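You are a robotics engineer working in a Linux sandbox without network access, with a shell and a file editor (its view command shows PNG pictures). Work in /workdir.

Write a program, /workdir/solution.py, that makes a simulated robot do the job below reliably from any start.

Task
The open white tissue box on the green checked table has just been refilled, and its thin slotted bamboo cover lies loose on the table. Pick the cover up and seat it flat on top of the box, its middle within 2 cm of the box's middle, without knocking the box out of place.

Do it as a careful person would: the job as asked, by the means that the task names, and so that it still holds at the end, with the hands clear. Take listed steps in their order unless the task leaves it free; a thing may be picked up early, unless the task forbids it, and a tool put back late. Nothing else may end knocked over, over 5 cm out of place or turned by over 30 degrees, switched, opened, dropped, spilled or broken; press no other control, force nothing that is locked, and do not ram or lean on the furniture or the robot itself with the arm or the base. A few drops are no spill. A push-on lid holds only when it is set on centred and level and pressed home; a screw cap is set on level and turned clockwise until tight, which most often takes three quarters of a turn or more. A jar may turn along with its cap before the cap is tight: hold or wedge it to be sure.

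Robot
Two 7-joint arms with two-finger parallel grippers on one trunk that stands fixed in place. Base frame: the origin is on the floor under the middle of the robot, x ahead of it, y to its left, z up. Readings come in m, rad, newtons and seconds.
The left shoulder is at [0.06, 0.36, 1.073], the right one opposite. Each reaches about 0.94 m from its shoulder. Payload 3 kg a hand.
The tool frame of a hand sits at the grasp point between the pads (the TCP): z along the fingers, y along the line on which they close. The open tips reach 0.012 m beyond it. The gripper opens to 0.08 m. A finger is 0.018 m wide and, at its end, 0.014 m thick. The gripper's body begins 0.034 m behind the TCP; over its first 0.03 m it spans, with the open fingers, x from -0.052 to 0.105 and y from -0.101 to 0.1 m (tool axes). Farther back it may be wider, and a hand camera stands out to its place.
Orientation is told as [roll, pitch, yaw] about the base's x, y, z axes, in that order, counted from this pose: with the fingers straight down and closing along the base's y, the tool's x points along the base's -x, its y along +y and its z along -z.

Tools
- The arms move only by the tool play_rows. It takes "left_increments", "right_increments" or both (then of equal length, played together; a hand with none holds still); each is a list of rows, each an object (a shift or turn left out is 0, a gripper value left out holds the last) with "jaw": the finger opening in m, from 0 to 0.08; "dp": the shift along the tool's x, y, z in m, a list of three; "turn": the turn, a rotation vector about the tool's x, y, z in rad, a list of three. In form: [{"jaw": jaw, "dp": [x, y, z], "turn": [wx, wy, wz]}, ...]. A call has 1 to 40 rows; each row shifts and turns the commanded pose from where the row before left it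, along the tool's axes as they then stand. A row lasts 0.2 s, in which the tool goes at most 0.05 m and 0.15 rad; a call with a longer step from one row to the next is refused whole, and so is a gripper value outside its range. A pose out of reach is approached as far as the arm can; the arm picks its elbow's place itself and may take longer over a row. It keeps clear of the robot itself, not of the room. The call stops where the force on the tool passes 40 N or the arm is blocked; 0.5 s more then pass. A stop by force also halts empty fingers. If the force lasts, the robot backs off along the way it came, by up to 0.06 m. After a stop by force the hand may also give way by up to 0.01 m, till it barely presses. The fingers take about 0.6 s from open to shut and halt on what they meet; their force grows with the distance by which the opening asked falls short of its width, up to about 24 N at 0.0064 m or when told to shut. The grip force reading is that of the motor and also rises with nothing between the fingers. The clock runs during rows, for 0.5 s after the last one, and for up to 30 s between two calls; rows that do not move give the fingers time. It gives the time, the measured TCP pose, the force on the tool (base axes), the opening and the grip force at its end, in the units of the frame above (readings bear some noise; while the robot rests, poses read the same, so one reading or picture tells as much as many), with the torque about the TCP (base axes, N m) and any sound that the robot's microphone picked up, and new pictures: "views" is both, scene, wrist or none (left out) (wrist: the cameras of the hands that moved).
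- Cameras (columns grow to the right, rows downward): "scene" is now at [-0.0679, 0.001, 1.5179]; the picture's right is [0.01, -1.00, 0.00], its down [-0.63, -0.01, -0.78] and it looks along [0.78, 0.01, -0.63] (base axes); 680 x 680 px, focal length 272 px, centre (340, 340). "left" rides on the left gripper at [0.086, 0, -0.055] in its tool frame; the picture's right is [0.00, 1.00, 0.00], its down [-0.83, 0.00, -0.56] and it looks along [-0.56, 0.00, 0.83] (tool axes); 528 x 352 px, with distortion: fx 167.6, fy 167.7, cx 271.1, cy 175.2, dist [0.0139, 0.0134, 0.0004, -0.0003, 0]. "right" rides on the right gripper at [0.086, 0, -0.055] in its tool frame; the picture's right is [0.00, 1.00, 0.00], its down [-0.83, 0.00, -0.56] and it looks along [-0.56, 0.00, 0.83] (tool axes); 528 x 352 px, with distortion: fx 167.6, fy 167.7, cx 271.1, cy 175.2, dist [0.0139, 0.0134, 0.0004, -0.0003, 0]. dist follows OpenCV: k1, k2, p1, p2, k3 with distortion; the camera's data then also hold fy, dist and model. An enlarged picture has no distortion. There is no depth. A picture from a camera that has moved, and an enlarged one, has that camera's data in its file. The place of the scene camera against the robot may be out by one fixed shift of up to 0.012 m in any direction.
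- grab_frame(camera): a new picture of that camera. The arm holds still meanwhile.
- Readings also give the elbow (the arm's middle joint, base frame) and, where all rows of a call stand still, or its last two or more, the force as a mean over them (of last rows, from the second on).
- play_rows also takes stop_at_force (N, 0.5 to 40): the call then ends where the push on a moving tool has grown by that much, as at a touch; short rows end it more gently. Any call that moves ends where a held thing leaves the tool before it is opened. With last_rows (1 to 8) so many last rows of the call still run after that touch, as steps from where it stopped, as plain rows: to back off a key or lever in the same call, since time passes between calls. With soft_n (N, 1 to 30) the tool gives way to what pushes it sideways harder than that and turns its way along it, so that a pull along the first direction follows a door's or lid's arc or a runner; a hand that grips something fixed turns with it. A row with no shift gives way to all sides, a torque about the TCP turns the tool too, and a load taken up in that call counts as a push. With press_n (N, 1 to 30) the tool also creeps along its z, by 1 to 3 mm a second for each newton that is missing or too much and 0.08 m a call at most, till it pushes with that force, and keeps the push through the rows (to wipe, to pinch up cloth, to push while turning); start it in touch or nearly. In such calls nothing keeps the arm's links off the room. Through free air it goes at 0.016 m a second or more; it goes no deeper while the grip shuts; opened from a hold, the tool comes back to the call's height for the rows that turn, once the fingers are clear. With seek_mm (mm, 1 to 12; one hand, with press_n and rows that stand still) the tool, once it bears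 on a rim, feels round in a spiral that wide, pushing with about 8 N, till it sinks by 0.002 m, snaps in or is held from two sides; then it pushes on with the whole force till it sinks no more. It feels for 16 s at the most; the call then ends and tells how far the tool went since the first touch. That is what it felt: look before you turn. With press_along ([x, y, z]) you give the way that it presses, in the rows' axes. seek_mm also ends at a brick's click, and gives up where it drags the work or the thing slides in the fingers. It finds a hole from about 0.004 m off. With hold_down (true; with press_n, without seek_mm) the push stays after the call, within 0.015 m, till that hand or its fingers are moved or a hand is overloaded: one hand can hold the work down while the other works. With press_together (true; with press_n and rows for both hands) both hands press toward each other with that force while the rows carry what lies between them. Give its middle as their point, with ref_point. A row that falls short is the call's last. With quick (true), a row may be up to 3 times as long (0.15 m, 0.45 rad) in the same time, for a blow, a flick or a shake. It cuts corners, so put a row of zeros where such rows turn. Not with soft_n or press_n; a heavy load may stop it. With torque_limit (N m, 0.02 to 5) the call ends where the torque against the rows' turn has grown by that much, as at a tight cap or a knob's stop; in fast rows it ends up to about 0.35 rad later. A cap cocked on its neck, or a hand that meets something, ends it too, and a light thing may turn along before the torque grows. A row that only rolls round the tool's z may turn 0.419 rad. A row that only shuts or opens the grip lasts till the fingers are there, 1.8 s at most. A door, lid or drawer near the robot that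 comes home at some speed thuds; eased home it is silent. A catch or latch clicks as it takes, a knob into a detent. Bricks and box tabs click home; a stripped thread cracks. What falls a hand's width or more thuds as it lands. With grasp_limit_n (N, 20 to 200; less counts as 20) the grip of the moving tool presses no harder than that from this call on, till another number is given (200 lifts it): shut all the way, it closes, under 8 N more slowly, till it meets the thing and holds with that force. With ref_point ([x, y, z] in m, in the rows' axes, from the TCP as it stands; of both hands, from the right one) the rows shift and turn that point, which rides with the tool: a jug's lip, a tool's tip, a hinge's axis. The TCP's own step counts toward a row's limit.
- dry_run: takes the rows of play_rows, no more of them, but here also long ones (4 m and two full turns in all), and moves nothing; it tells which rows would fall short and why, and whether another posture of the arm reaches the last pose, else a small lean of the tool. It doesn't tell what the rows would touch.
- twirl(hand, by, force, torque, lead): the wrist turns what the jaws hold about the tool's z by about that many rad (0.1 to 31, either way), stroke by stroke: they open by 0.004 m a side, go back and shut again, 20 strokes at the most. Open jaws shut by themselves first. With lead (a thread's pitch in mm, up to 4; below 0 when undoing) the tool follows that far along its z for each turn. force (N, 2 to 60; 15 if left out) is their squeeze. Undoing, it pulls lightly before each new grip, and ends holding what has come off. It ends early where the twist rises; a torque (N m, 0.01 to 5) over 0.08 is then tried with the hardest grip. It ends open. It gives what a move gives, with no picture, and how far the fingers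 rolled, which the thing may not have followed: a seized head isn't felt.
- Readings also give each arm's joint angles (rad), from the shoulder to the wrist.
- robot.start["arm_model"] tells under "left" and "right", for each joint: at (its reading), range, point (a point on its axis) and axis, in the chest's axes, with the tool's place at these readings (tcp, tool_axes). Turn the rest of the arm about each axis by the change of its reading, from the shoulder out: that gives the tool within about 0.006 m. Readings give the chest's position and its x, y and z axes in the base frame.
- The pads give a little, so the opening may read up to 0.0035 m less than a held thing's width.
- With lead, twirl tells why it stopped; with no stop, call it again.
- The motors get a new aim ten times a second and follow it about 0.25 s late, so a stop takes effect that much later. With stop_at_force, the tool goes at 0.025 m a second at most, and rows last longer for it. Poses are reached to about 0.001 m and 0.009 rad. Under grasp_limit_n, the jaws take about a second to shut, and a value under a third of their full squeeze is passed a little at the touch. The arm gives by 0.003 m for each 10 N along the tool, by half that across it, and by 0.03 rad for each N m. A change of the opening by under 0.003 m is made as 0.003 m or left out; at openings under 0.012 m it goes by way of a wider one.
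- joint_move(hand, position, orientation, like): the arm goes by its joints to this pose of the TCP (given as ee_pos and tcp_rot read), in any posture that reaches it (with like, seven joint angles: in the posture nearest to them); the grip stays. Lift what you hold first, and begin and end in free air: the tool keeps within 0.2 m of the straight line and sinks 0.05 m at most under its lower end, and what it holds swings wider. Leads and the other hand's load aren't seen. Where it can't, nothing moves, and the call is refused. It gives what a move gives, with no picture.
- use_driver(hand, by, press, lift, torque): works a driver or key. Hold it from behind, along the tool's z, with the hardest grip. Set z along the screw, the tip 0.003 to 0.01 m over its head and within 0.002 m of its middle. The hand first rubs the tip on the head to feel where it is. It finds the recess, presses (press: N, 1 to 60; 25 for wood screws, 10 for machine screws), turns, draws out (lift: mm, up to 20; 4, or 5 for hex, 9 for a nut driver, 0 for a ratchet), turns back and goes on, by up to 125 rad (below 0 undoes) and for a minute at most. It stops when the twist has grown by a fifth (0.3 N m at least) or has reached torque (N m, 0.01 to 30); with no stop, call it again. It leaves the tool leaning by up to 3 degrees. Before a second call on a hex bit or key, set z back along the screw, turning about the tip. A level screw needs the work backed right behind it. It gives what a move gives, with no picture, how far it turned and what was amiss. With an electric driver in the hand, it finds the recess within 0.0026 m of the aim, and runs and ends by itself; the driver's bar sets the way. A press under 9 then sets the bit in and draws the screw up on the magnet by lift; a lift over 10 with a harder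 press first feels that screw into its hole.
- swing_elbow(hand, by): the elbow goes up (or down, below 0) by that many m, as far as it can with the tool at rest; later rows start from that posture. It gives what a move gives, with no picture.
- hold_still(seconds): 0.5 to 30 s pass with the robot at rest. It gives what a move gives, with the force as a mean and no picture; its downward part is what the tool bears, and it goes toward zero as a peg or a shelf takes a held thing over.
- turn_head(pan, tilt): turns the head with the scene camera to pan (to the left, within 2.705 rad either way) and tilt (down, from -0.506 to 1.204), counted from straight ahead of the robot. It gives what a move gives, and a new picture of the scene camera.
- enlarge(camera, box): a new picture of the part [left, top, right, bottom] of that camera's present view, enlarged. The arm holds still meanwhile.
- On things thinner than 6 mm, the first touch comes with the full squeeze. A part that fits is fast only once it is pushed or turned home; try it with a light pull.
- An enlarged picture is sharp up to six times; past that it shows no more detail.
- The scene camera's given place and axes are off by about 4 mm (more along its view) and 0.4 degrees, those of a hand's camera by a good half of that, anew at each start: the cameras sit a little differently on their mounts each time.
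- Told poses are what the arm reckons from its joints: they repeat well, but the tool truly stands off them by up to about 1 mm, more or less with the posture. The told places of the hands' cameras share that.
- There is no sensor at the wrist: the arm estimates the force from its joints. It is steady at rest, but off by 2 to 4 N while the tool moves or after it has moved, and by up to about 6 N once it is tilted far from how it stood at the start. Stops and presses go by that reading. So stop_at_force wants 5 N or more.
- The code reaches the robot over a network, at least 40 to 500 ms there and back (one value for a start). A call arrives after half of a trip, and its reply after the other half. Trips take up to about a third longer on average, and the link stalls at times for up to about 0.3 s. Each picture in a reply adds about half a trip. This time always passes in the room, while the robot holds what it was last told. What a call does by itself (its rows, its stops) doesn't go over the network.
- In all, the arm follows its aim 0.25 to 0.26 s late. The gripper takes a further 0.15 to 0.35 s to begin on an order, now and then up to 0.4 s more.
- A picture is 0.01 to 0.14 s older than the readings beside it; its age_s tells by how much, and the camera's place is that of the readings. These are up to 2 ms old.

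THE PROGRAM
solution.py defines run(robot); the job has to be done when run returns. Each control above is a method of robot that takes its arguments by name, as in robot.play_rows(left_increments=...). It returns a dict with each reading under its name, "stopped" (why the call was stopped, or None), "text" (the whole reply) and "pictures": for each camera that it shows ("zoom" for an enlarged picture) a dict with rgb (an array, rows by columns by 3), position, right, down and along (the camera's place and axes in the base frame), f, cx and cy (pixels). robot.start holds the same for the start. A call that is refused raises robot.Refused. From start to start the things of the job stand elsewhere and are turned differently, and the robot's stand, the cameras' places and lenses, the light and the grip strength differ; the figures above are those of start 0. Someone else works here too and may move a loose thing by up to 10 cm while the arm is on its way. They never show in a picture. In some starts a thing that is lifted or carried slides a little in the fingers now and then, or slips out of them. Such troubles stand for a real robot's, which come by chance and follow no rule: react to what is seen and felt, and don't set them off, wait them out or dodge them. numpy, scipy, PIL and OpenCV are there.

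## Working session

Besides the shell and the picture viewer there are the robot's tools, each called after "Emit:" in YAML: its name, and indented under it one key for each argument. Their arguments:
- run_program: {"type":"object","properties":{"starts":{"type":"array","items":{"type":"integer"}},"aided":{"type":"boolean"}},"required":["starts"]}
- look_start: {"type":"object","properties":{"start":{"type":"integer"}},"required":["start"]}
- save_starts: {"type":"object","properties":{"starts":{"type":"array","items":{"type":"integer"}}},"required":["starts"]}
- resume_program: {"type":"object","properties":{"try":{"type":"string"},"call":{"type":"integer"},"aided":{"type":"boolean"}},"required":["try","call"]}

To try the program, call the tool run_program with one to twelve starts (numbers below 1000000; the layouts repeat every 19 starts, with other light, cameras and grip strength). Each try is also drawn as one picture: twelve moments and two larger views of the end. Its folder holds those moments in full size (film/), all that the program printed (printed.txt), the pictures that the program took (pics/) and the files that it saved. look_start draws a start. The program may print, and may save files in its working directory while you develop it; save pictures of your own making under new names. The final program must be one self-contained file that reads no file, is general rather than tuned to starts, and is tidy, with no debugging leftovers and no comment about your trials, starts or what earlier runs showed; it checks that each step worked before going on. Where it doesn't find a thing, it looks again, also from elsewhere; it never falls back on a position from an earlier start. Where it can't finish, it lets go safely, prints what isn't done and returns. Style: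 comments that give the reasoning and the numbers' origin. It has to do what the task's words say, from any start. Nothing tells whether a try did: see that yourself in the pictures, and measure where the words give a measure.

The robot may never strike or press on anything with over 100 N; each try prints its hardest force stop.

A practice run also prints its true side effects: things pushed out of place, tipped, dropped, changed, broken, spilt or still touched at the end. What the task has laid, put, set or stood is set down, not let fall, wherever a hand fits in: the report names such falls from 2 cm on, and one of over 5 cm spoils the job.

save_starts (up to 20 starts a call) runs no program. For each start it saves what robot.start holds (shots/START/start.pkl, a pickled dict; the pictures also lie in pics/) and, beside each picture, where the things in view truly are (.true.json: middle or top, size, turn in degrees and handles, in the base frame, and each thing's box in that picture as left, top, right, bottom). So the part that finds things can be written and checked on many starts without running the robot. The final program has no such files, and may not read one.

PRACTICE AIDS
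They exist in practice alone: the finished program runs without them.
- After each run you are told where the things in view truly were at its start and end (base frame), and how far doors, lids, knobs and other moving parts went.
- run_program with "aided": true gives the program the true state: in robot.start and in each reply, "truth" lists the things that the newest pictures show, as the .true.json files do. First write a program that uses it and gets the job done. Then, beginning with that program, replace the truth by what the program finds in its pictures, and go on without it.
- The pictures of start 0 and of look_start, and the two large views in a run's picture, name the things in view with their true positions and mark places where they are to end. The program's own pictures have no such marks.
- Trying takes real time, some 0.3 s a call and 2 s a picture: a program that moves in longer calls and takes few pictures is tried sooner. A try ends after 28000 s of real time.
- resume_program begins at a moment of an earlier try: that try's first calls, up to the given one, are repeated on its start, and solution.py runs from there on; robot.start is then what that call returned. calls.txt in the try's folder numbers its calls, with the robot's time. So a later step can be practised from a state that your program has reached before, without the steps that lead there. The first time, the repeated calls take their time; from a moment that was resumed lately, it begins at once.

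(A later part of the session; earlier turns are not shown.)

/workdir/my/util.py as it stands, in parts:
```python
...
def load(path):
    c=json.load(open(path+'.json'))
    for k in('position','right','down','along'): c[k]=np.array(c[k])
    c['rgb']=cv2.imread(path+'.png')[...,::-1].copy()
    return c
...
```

```bash
cd /workdir; cat > solution.py <<'EOF'
import numpy as np
from scipy.spatial.transform import Rotation as Rot
DOWN=np.diag([-1.,1.,-1.])
def tool_rot(yaw,lean=0.): return Rot.from_euler('xyz',[0,-lean,yaw]).as_matrix()@DOWN
class Arm:
    def __init__(s,robot,side):
        s.robot,s.side=robot,side; s.take(robot.start)
    def take(s,r):
        s.r=r; s.pos=np.array(r[s.side+'_ee_pos']); s.rot=Rot.from_euler('xyz',r[s.side+'_tcp_rot']).as_matrix()@DOWN; return r
    def rows(s,poses,step=0.04,turn=0.13):
        p,R=s.pos,s.rot; rows=[]
        for q,Q in poses:
            w=Rot.from_matrix(R.T@Q).as_rotvec()
            n=int(max(1,np.ceil(np.linalg.norm(q-p)/step),np.ceil(np.linalg.norm(w)/turn)))
            for i in range(n):
                Ri=R@Rot.from_rotvec(w*i/n).as_matrix()
                rows.append({'dp':(Ri.T@(q-p)/n).tolist(),'turn':(w/n).tolist()})
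            p,R=q,Q
        return rows
    def play(s,rows,**k):
        for i in range(0,len(rows),40):
            r=s.take(s.robot.play_rows(**{s.side+'_increments':rows[i:i+40]},**k))
            if r['stopped']: print('STOP',r['stopped']); break
        return r
    def go(s,*poses,step=0.04,turn=0.13,jaw=None,**k):
        rows=s.rows(poses,step,turn)
        if jaw is not None: rows[0]['jaw']=jaw
        return s.play(rows,**k)
    def say(s,t):
        r=s.r; print(t,r['time_s'],*[r[s.side+k] for k in('_ee_pos','_tcp_rot','_contact_force','_width','_grip_force','_joint angles')])
        for o in r.get('truth',[]):
            if 'tissue' in o['name']: print('      ',o['name'],o['centre'],o['yaw'],o['tilt'],o['foot_top_z'])
def find(r,n): return [o for o in r['truth'] if o['name']==n][0]
def grasp(c,yaw,z,side,s,lean):
    d=np.array([np.cos(yaw),np.sin(yaw),0]); n=np.array([-d[1],d[0],0]); R=tool_rot(yaw,lean)
    return np.array([c[0],c[1],z+0.009*abs(np.sin(lean))])+side*0.0378*n+s*d-0.012*R[:,2],R
def run(robot):
    L,Rt=Arm(robot,'left'),Arm(robot,'right')
    Rt.go((np.array([0.45,-0.4,1.12]),tool_rot(0)))
    up=lambda P,h:(P[0]+[0,0,h],P[1])
    c=find(robot.start,'bamboo tissue box cover')
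    side,s,lean=-1,-0.02,np.radians(15)
    G=grasp(c['centre'],np.radians(c['yaw']),0.75,side,s,lean)
    L.go(up(G,0.25),jaw=0.061,views='both'); L.say('high')
    L.go(up(G,0.10),views='both'); L.say('hover')
    L.go(up(G,0.03),views='both'); L.say('low')
    L.go(up(G,-0.003),stop_at_force=6); L.say('touch'); print(L.r['text'])
    L.go(up(G,0.001),views='both'); L.say('back')
    L.play([{'jaw':0.0}],views='both'); L.say('shut')
    L.go(up(G,0.03),step=0.01,views='both'); L.say('lift')
    L.go(up(G,0.16),step=0.025,views='both'); L.say('lift')
    b=find(L.r,'tissue box')
    B=grasp(b['centre'],np.radians(b['yaw']),0.875,side,s,lean)
    L.go(up(B,0.03),step=0.025,views='both'); L.say('over')
    robot.enlarge(camera='scene',box=[270,270,390,390])
    L.go(up(B,-0.004),stop_at_force=5,views='both'); L.say('set')
    L.play([{'jaw':0.059}],views='both'); L.say('open')
    L.go(up(B,0.05),step=0.02,views='both'); L.say('up')
    L.go((B[0]+[-0.15,0.1,0.2],B[1]),views='both'); L.say('away')
    robot.enlarge(camera='scene',box=[290,290,380,380])
EOF
```

```text
(no output)
```

Emit:
run_program:
  starts: [0]
  aided: true

```text
start 0: the program ran to its end; ended at 35 s after 16 calls; force stops 0; side effects: none; picture: runs/003_start0/film.png
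truly, at the start (base frame, m): bamboo tissue box cover middle [0.604, 0.25, 0.754], turned -45.0 degrees; tissue box middle [0.865, 0.031, 0.812], turned -50.0 degrees; leather handbag middle [0.518, 0.489, 0.837], turned 52.0 degrees
truly, at the end (base frame, m): bamboo tissue box cover middle [0.865, 0.032, 0.879], turned -50.0 degrees; tissue box middle [0.865, 0.031, 0.812], turned -50.0 degrees
truly, parts that move: wipe pack lid turns from 0 (shut) to 150 (open) degrees: -0 at the start, -0 to -0 on the way, -0 at the end

       bamboo tissue box cover [0.604, 0.25, 0.754] -45.0 0 [0.75, 0.758]
       tissue box [0.865, 0.031, 0.812] -50.0 0 [0.75, 0.875]
shut 15.1 [0.5611, 0.2391, 0.765] [0.0, -0.263, -0.787] [-0.6, 0.3, -1.9] 0.049 24.1 [0.035, 0.525, 0.253, 2.389, 0.607, 0.017, -1.152]
       bamboo tissue box cover [0.604, 0.25, 0.754] -45.0 0 [0.75, 0.758]
       tissue box [0.865, 0.031, 0.812] -50.0 0 [0.75, 0.875]
lift 16.9 [0.5606, 0.2396, 0.7938] [-0.002, -0.263, -0.787] [-0.3, 0.2, -3.3] 0.049 24.3 [0.073, 0.435, 0.211, 2.421, 0.588, 0.082, -1.114]
       bamboo tissue box cover [0.603, 0.25, 0.783] -45.0 0 [0.778, 0.787]
       tissue box [0.865, 0.031, 0.812] -50.0 0 [0.75, 0.875]
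lift 19.4 [0.5615, 0.2387, 0.9242] [0.003, -0.256, -0.785] [-1.3, 0.4, -2.6] 0.049 24.2 [0.192, 0.075, 0.045, 2.475, 0.337, 0.389, -0.846]
       bamboo tissue box cover [0.604, 0.25, 0.913] -45.0 0 [0.908, 0.918]
       tissue box [0.865, 0.031, 0.812] -50.0 0 [0.75, 0.875]
over 23.5 [0.8224, 0.0251, 0.9198] [-0.002, -0.266, -0.871] [-0.3, 0.5, -2.3] 0.049 23.8 [0.384, 1.019, 0.014, 0.937, 0.136, 0.953, -0.546]
       bamboo tissue box cover [0.866, 0.032, 0.909] -50.0 0 [0.904, 0.913]
       tissue box [0.865, 0.031, 0.812] -50.0 0 [0.75, 0.875]
STOP stopped in row 1 (left hand): the force on the tool changed by as much as was asked; the commanded pose now lies on the row's line, as far along as the tool got
set 27.0 [0.822, 0.0245, 0.8899] [0.002, -0.26, -0.871] [-0.6, 1.4, -1.6] 0.049 24.0 [0.387, 1.058, 0.016, 0.944, 0.131, 0.913, -0.546]
       bamboo tissue box cover [0.865, 0.032, 0.879] -50.0 0 [0.875, 0.883]
       tissue box [0.865, 0.031, 0.812] -50.0 0 [0.75, 0.875]
open 28.8 [0.822, 0.0246, 0.89] [0.002, -0.26, -0.873] [-0.7, 1.4, -1.3] 0.059 0.1 [0.387, 1.058, 0.016, 0.944, 0.131, 0.913, -0.546]
       bamboo tissue box cover [0.865, 0.032, 0.879] -50.0 0 [0.875, 0.883]
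       tissue box [0.865, 0.031, 0.812] -50.0 0 [0.75, 0.875]
up 30.7 [0.8203, 0.0246, 0.9386] [0.002, -0.258, -0.871] [0.4, 0.0, -2.3] 0.059 0.1 [0.386, 0.991, 0.016, 0.939, 0.124, 0.984, -0.536]
       bamboo tissue box cover [0.865, 0.032, 0.879] -50.0 0 [0.875, 0.883]
       tissue box [0.865, 0.031, 0.812] -50.0 0 [0.75, 0.875]
away 33.9 [0.6722, 0.1254, 1.0888] [-0.002, -0.26, -0.869] [-0.8, 0.0, -1.4] 0.059 0.1 [0.314, 0.199, 0.026, 1.831, 0.164, 0.894, -0.62]
       bamboo tissue box cover [0.865, 0.032, 0.879] -50.0 0 [0.875, 0.883]
       tissue box [0.865, 0.031, 0.812] -50.0 0 [0.75, 0.875]
```

View /workdir/runs/003_start0/film.png

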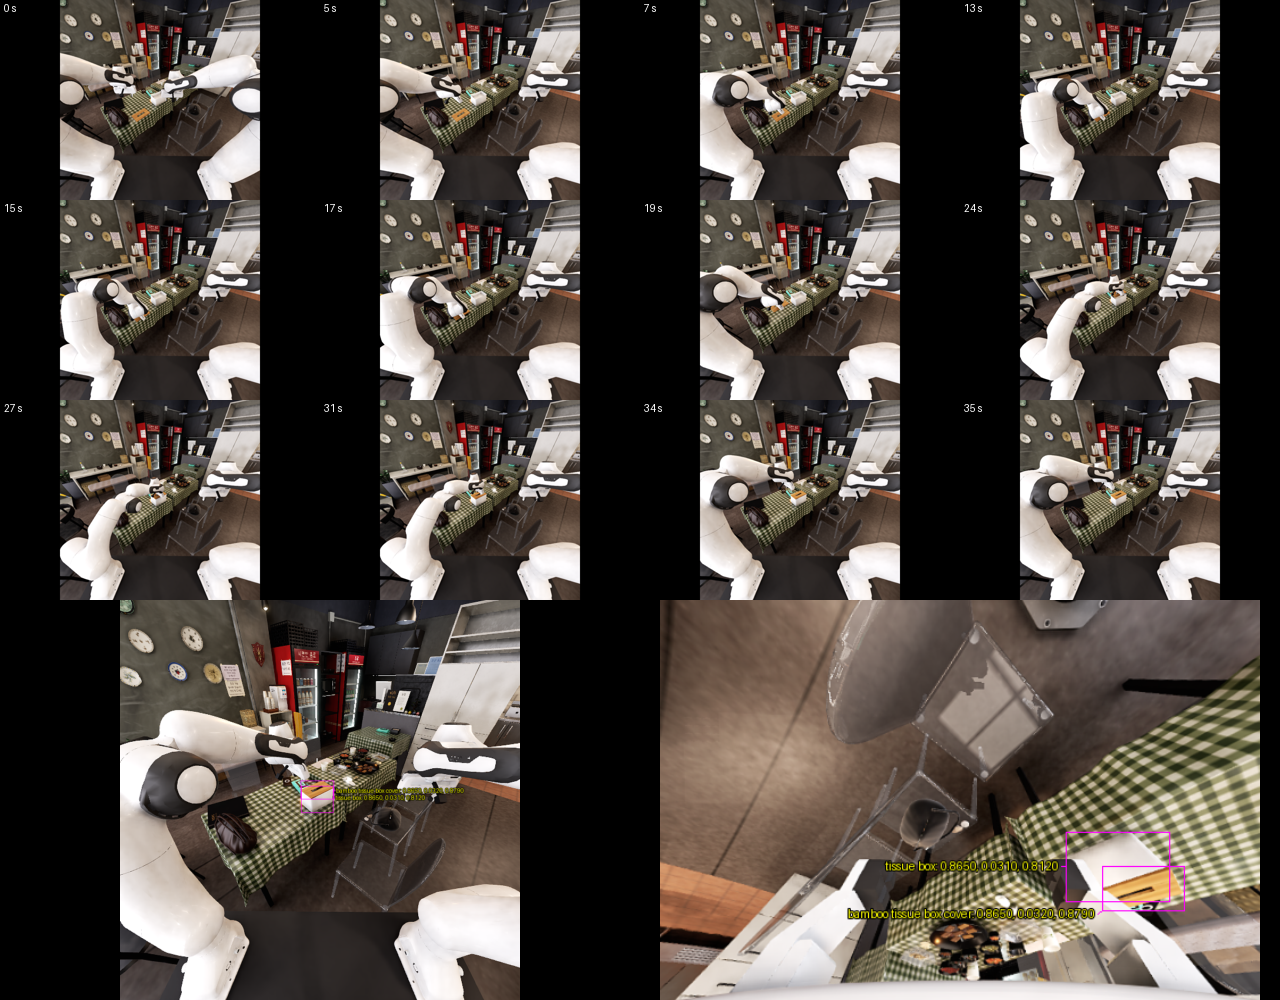

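```bash
cd /workdir; grep -E "^(high|hover|low|touch|back|STOP)" runs/003_start0/printed.txt; ls runs/003_start0/pics | grep png | tr '\n' ' '; python3 -c "
import cv2,numpy as np,glob
f=sorted(glob.glob('runs/003_start0/pics/*left.png'))
ims=[cv2.imread(x) for x in f[1:]]
while len(ims)%3: ims.append(ims[0]*0)
cv2.imwrite('my/a.png',np.vstack([np.hstack(ims[i:i+3]) for i in range(0,len(ims),3)]))"
```

```text
high 5.0 [0.5609, 0.2389, 1.014] [0.0, -0.264, -0.787] [-1.1, 1.2, -0.9] 0.0611 0.0 [0.194, -0.113, 0.021, 2.426, 0.251, 0.62, -0.763]
hover 7.1 [0.5605, 0.2412, 0.8635] [-0.002, -0.264, -0.784] [-2.0, -0.3, -2.3] 0.0611 0.0 [0.18, 0.229, 0.08, 2.471, 0.496, 0.244, -0.998]
low 8.7 [0.5604, 0.2389, 0.7944] [0.005, -0.258, -0.789] [0.2, 0.8, -0.2] 0.0611 0.0 [0.103, 0.431, 0.187, 2.421, 0.593, 0.082, -1.112]
STOP stopped in row 1 (left hand): the force on the tool changed by as much as was asked; the commanded pose now lies on the row's line, as far along as the tool got
touch 11.6 [0.5609, 0.2405, 0.7641] [0.0, -0.263, -0.785] [-0.1, 0.1, -0.8] 0.0611 0.0 [0.03, 0.529, 0.255, 2.389, 0.609, 0.014, -1.157]
back 12.7 [0.5612, 0.2394, 0.7651] [0.0, -0.263, -0.787] [-0.3, 0.4, -1.6] 0.0611 0.0 [0.033, 0.525, 0.255, 2.389, 0.609, 0.017, -1.154]
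STOP stopped in row 1 (left hand): the force on the tool changed by as much as was asked; the commanded pose now lies on the row's line, as far along as the tool got
000_left.png 000_right.png 000_scene.png 002_left.png 002_scene.png 003_left.png 003_scene.png 004_left.png 004_scene.png 006_left.png 006_scene.png 007_left.png 007_scene.png 008_left.png 008_scene.png 009_left.png 009_scene.png 010_left.png 010_scene.png 011_zoom.png 012_left.png 012_scene.png 013_left.png 013_scene.png 014_left.png 014_scene.png 015_left.png 015_scene.png 016_zoom.png 
```

View /workdir/my/a.png

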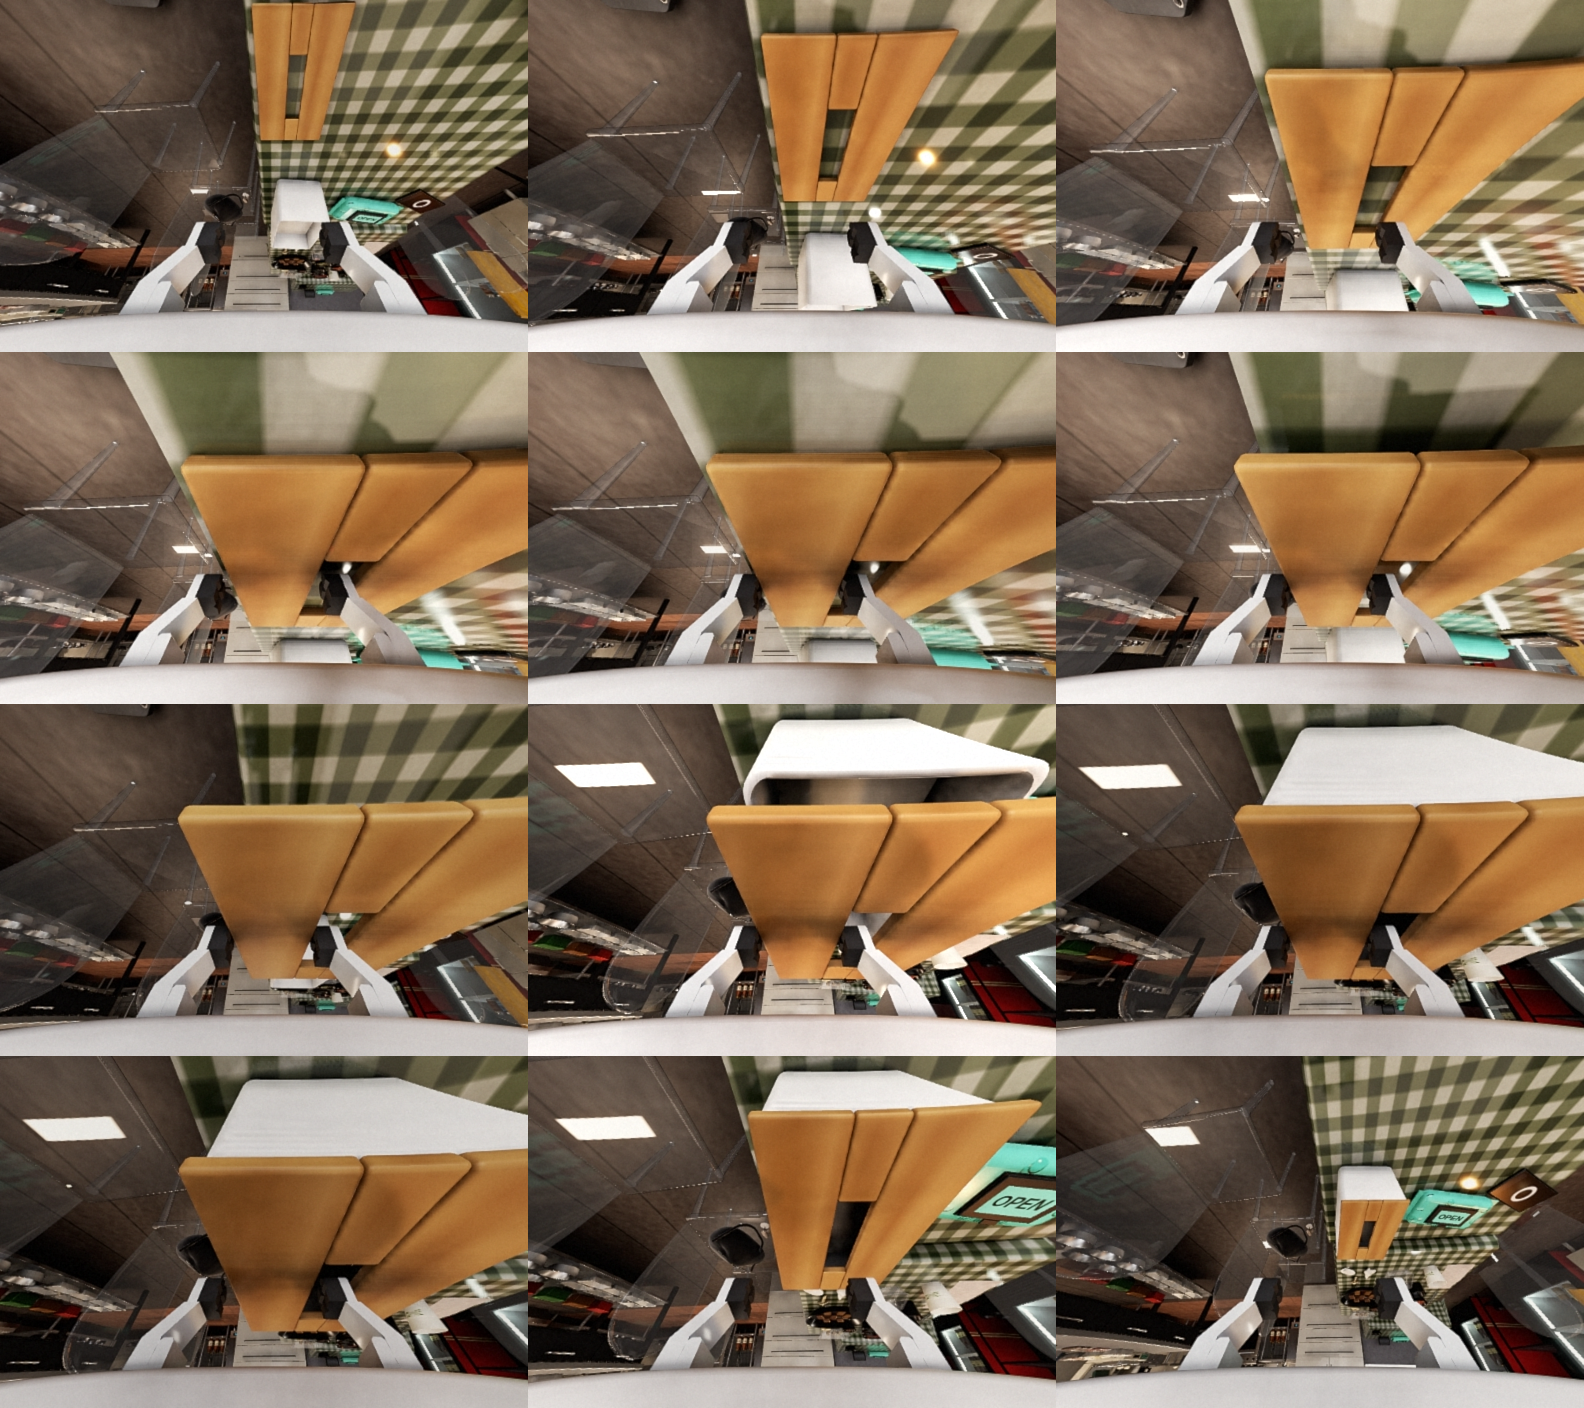

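```bash
cd /workdir; python3 -c "
import cv2,numpy as np
P='runs/003_start0/pics/'
cv2.imwrite('my/a.png',np.hstack([cv2.imread(P+'011_zoom.png'),cv2.imread(P+'016_zoom.png'),cv2.resize(cv2.imread(P+'006_scene.png')[250:477,130:357],(680,680))]))"
cat > my/ik.py <<'EOF'
import numpy as np,pickle
from scipy.spatial.transform import Rotation as Rot
DOWN=np.diag([-1.,1.,-1.])
s=pickle.load(open('shots/0/start.pkl','rb')); m={k:np.array(v) for k,v in s['arm_model']['left'].items()}
ch=np.array(s['chest position'])
def fk(q):
    n=len(q); R=np.tile(np.eye(3),(n,1,1)); t=np.tile(ch,(n,1)); pts=[];axs=[]
    for j in range(7):
        a=m['axis'][j]/np.linalg.norm(m['axis'][j]); p=R@m['point'][j]+t
        pts.append(p);axs.append(R@a)
        R=R@Rot.from_rotvec(np.outer(q[:,j]-m['at'][j],a)).as_matrix(); t=p-R@m['point'][j]
    return R@m['tcp']+t,R@m['tool_axes'].T,np.stack(pts,1),np.stack(axs,1)
def ik(q,p,R,k,it=40):
    q=q.copy()
    for i in range(it):
        P,Q,pts,axs=fk(q)
        e=np.hstack([p-P,0.3*Rot.from_matrix(R@Q.transpose(0,2,1)).as_rotvec()])
        e*=np.minimum(1,0.04/(np.linalg.norm(e,axis=1,keepdims=True)+1e-9))
        J=np.concatenate([np.cross(axs,P[:,None]-pts),0.3*axs],2).transpose(0,2,1)
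        Ji=J.transpose(0,2,1)@np.linalg.inv(J@J.transpose(0,2,1)+1e-4*np.eye(6))
        d=k*(m['at']-q)*(i<it-5)
        q+=(Ji@(e[...,None]-J@d[...,None]))[...,0]+d
    return q
data=[([0.5609, 0.2389, 1.014],[0.0, -0.264, -0.787],[0.194, -0.113, 0.021, 2.426, 0.251, 0.62, -0.763]),
([0.5605, 0.2412, 0.8635],[-0.002, -0.264, -0.784],[0.18, 0.229, 0.08, 2.471, 0.496, 0.244, -0.998]),
([0.5612, 0.2394, 0.7651],[0.0, -0.263, -0.787],[0.033, 0.525, 0.255, 2.389, 0.609, 0.017, -1.154]),
([0.5615, 0.2387, 0.9242],[0.003, -0.256, -0.785],[0.192, 0.075, 0.045, 2.475, 0.337, 0.389, -0.846]),
([0.822, 0.0245, 0.8899],[0.002, -0.26, -0.871],[0.387, 1.058, 0.016, 0.944, 0.131, 0.913, -0.546])]
np.set_printoptions(precision=3,suppress=True)
for k in(0,0.02,0.1):
  q=m['at'][None]; print(k)
  for p,r,qq in data:
    q=ik(q,np.array([p]),(Rot.from_euler('xyz',r).as_matrix()@DOWN)[None],k)
    a=fk(q);b=fk(np.array([qq]))
    print(q[0]-qq,'fk err',b[0][0]-p,'wrist',a[2][0,5]-b[2][0,5],'elbow',a[2][0,3]-b[2][0,3])
EOF
python3 my/ik.py
```

```text
0
[ 0.001  0.001 -0.001  0.    -0.001 -0.001  0.002] fk err [-0. -0.  0.] wrist [ 0.  0. -0.] elbow [ 0.  0. -0.]
[ 0.012 -0.002 -0.01  -0.     0.007  0.001 -0.005] fk err [-0.     0.    -0.001] wrist [-0.    -0.001  0.001] elbow [-0.001 -0.001  0.   ]
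[ 0.033 -0.001 -0.023 -0.009  0.068  0.01  -0.053] fk err [0.    0.    0.001] wrist [ 0.002 -0.004  0.001] elbow [-0.001 -0.006 -0.   ]
[ 0.116 -0.001 -0.113 -0.001  0.019  0.005 -0.013] fk err [ 0.001  0.001 -0.   ] wrist [-0.    -0.002  0.   ] elbow [-0.001 -0.003  0.   ]
[ 0.036  0.003 -0.068 -0.005  0.07   0.004 -0.026] fk err [-0.001 -0.    -0.   ] wrist [-0.    -0.002  0.   ] elbow [-0.002 -0.006 -0.001]
0.02
[ 0.005  0.001 -0.005  0.    -0.002 -0.001  0.003] fk err [-0. -0.  0.] wrist [ 0.  0. -0.] elbow [ 0.  0. -0.]
[-0.139  0.001  0.128  0.008 -0.089 -0.014  0.065] fk err [-0.     0.    -0.001] wrist [-0.001  0.005 -0.001] elbow [0.002 0.01  0.   ]
[-0.14   0.014  0.056  0.036 -0.492 -0.03   0.395] fk err [0.    0.    0.001] wrist [-0.005  0.033 -0.008] elbow [ 0.004  0.028 -0.003]
[-0.306  0.003  0.302  0.003 -0.054 -0.005  0.038] fk err [ 0.001  0.001 -0.   ] wrist [-0.     0.003 -0.   ] elbow [0.001 0.008 0.   ]
[-0.101  0.011  0.187 -0.002 -0.2   -0.003  0.076] fk err [-0.001 -0.    -0.   ] wrist [ 0.003  0.006 -0.001] elbow [ 0.006  0.015 -0.002]
0.1
[ 0.009  0.001 -0.009  0.    -0.003 -0.001  0.003] fk err [-0. -0.  0.] wrist [ 0.  0. -0.] elbow [ 0.  0. -0.]
[-0.352  0.014  0.318  0.017 -0.251 -0.03   0.184] fk err [-0.     0.    -0.001] wrist [-0.002  0.015 -0.003] elbow [ 0.005  0.028 -0.001]
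[-0.233  0.032  0.073  0.028 -0.907 -0.024  0.729] fk err [0.    0.    0.001] wrist [ 0.001  0.061 -0.012] elbow [ 0.007  0.049 -0.006]
[-0.154  0.     0.153  0.002 -0.026 -0.002  0.019] fk err [ 0.001  0.001 -0.   ] wrist [-0.     0.001 -0.   ] elbow [0.    0.004 0.   ]
[-0.09   0.009  0.166 -0.002 -0.178 -0.004  0.067] fk err [-0.001 -0.    -0.   ] wrist [ 0.002  0.005 -0.001] elbow [ 0.006  0.014 -0.002]
```

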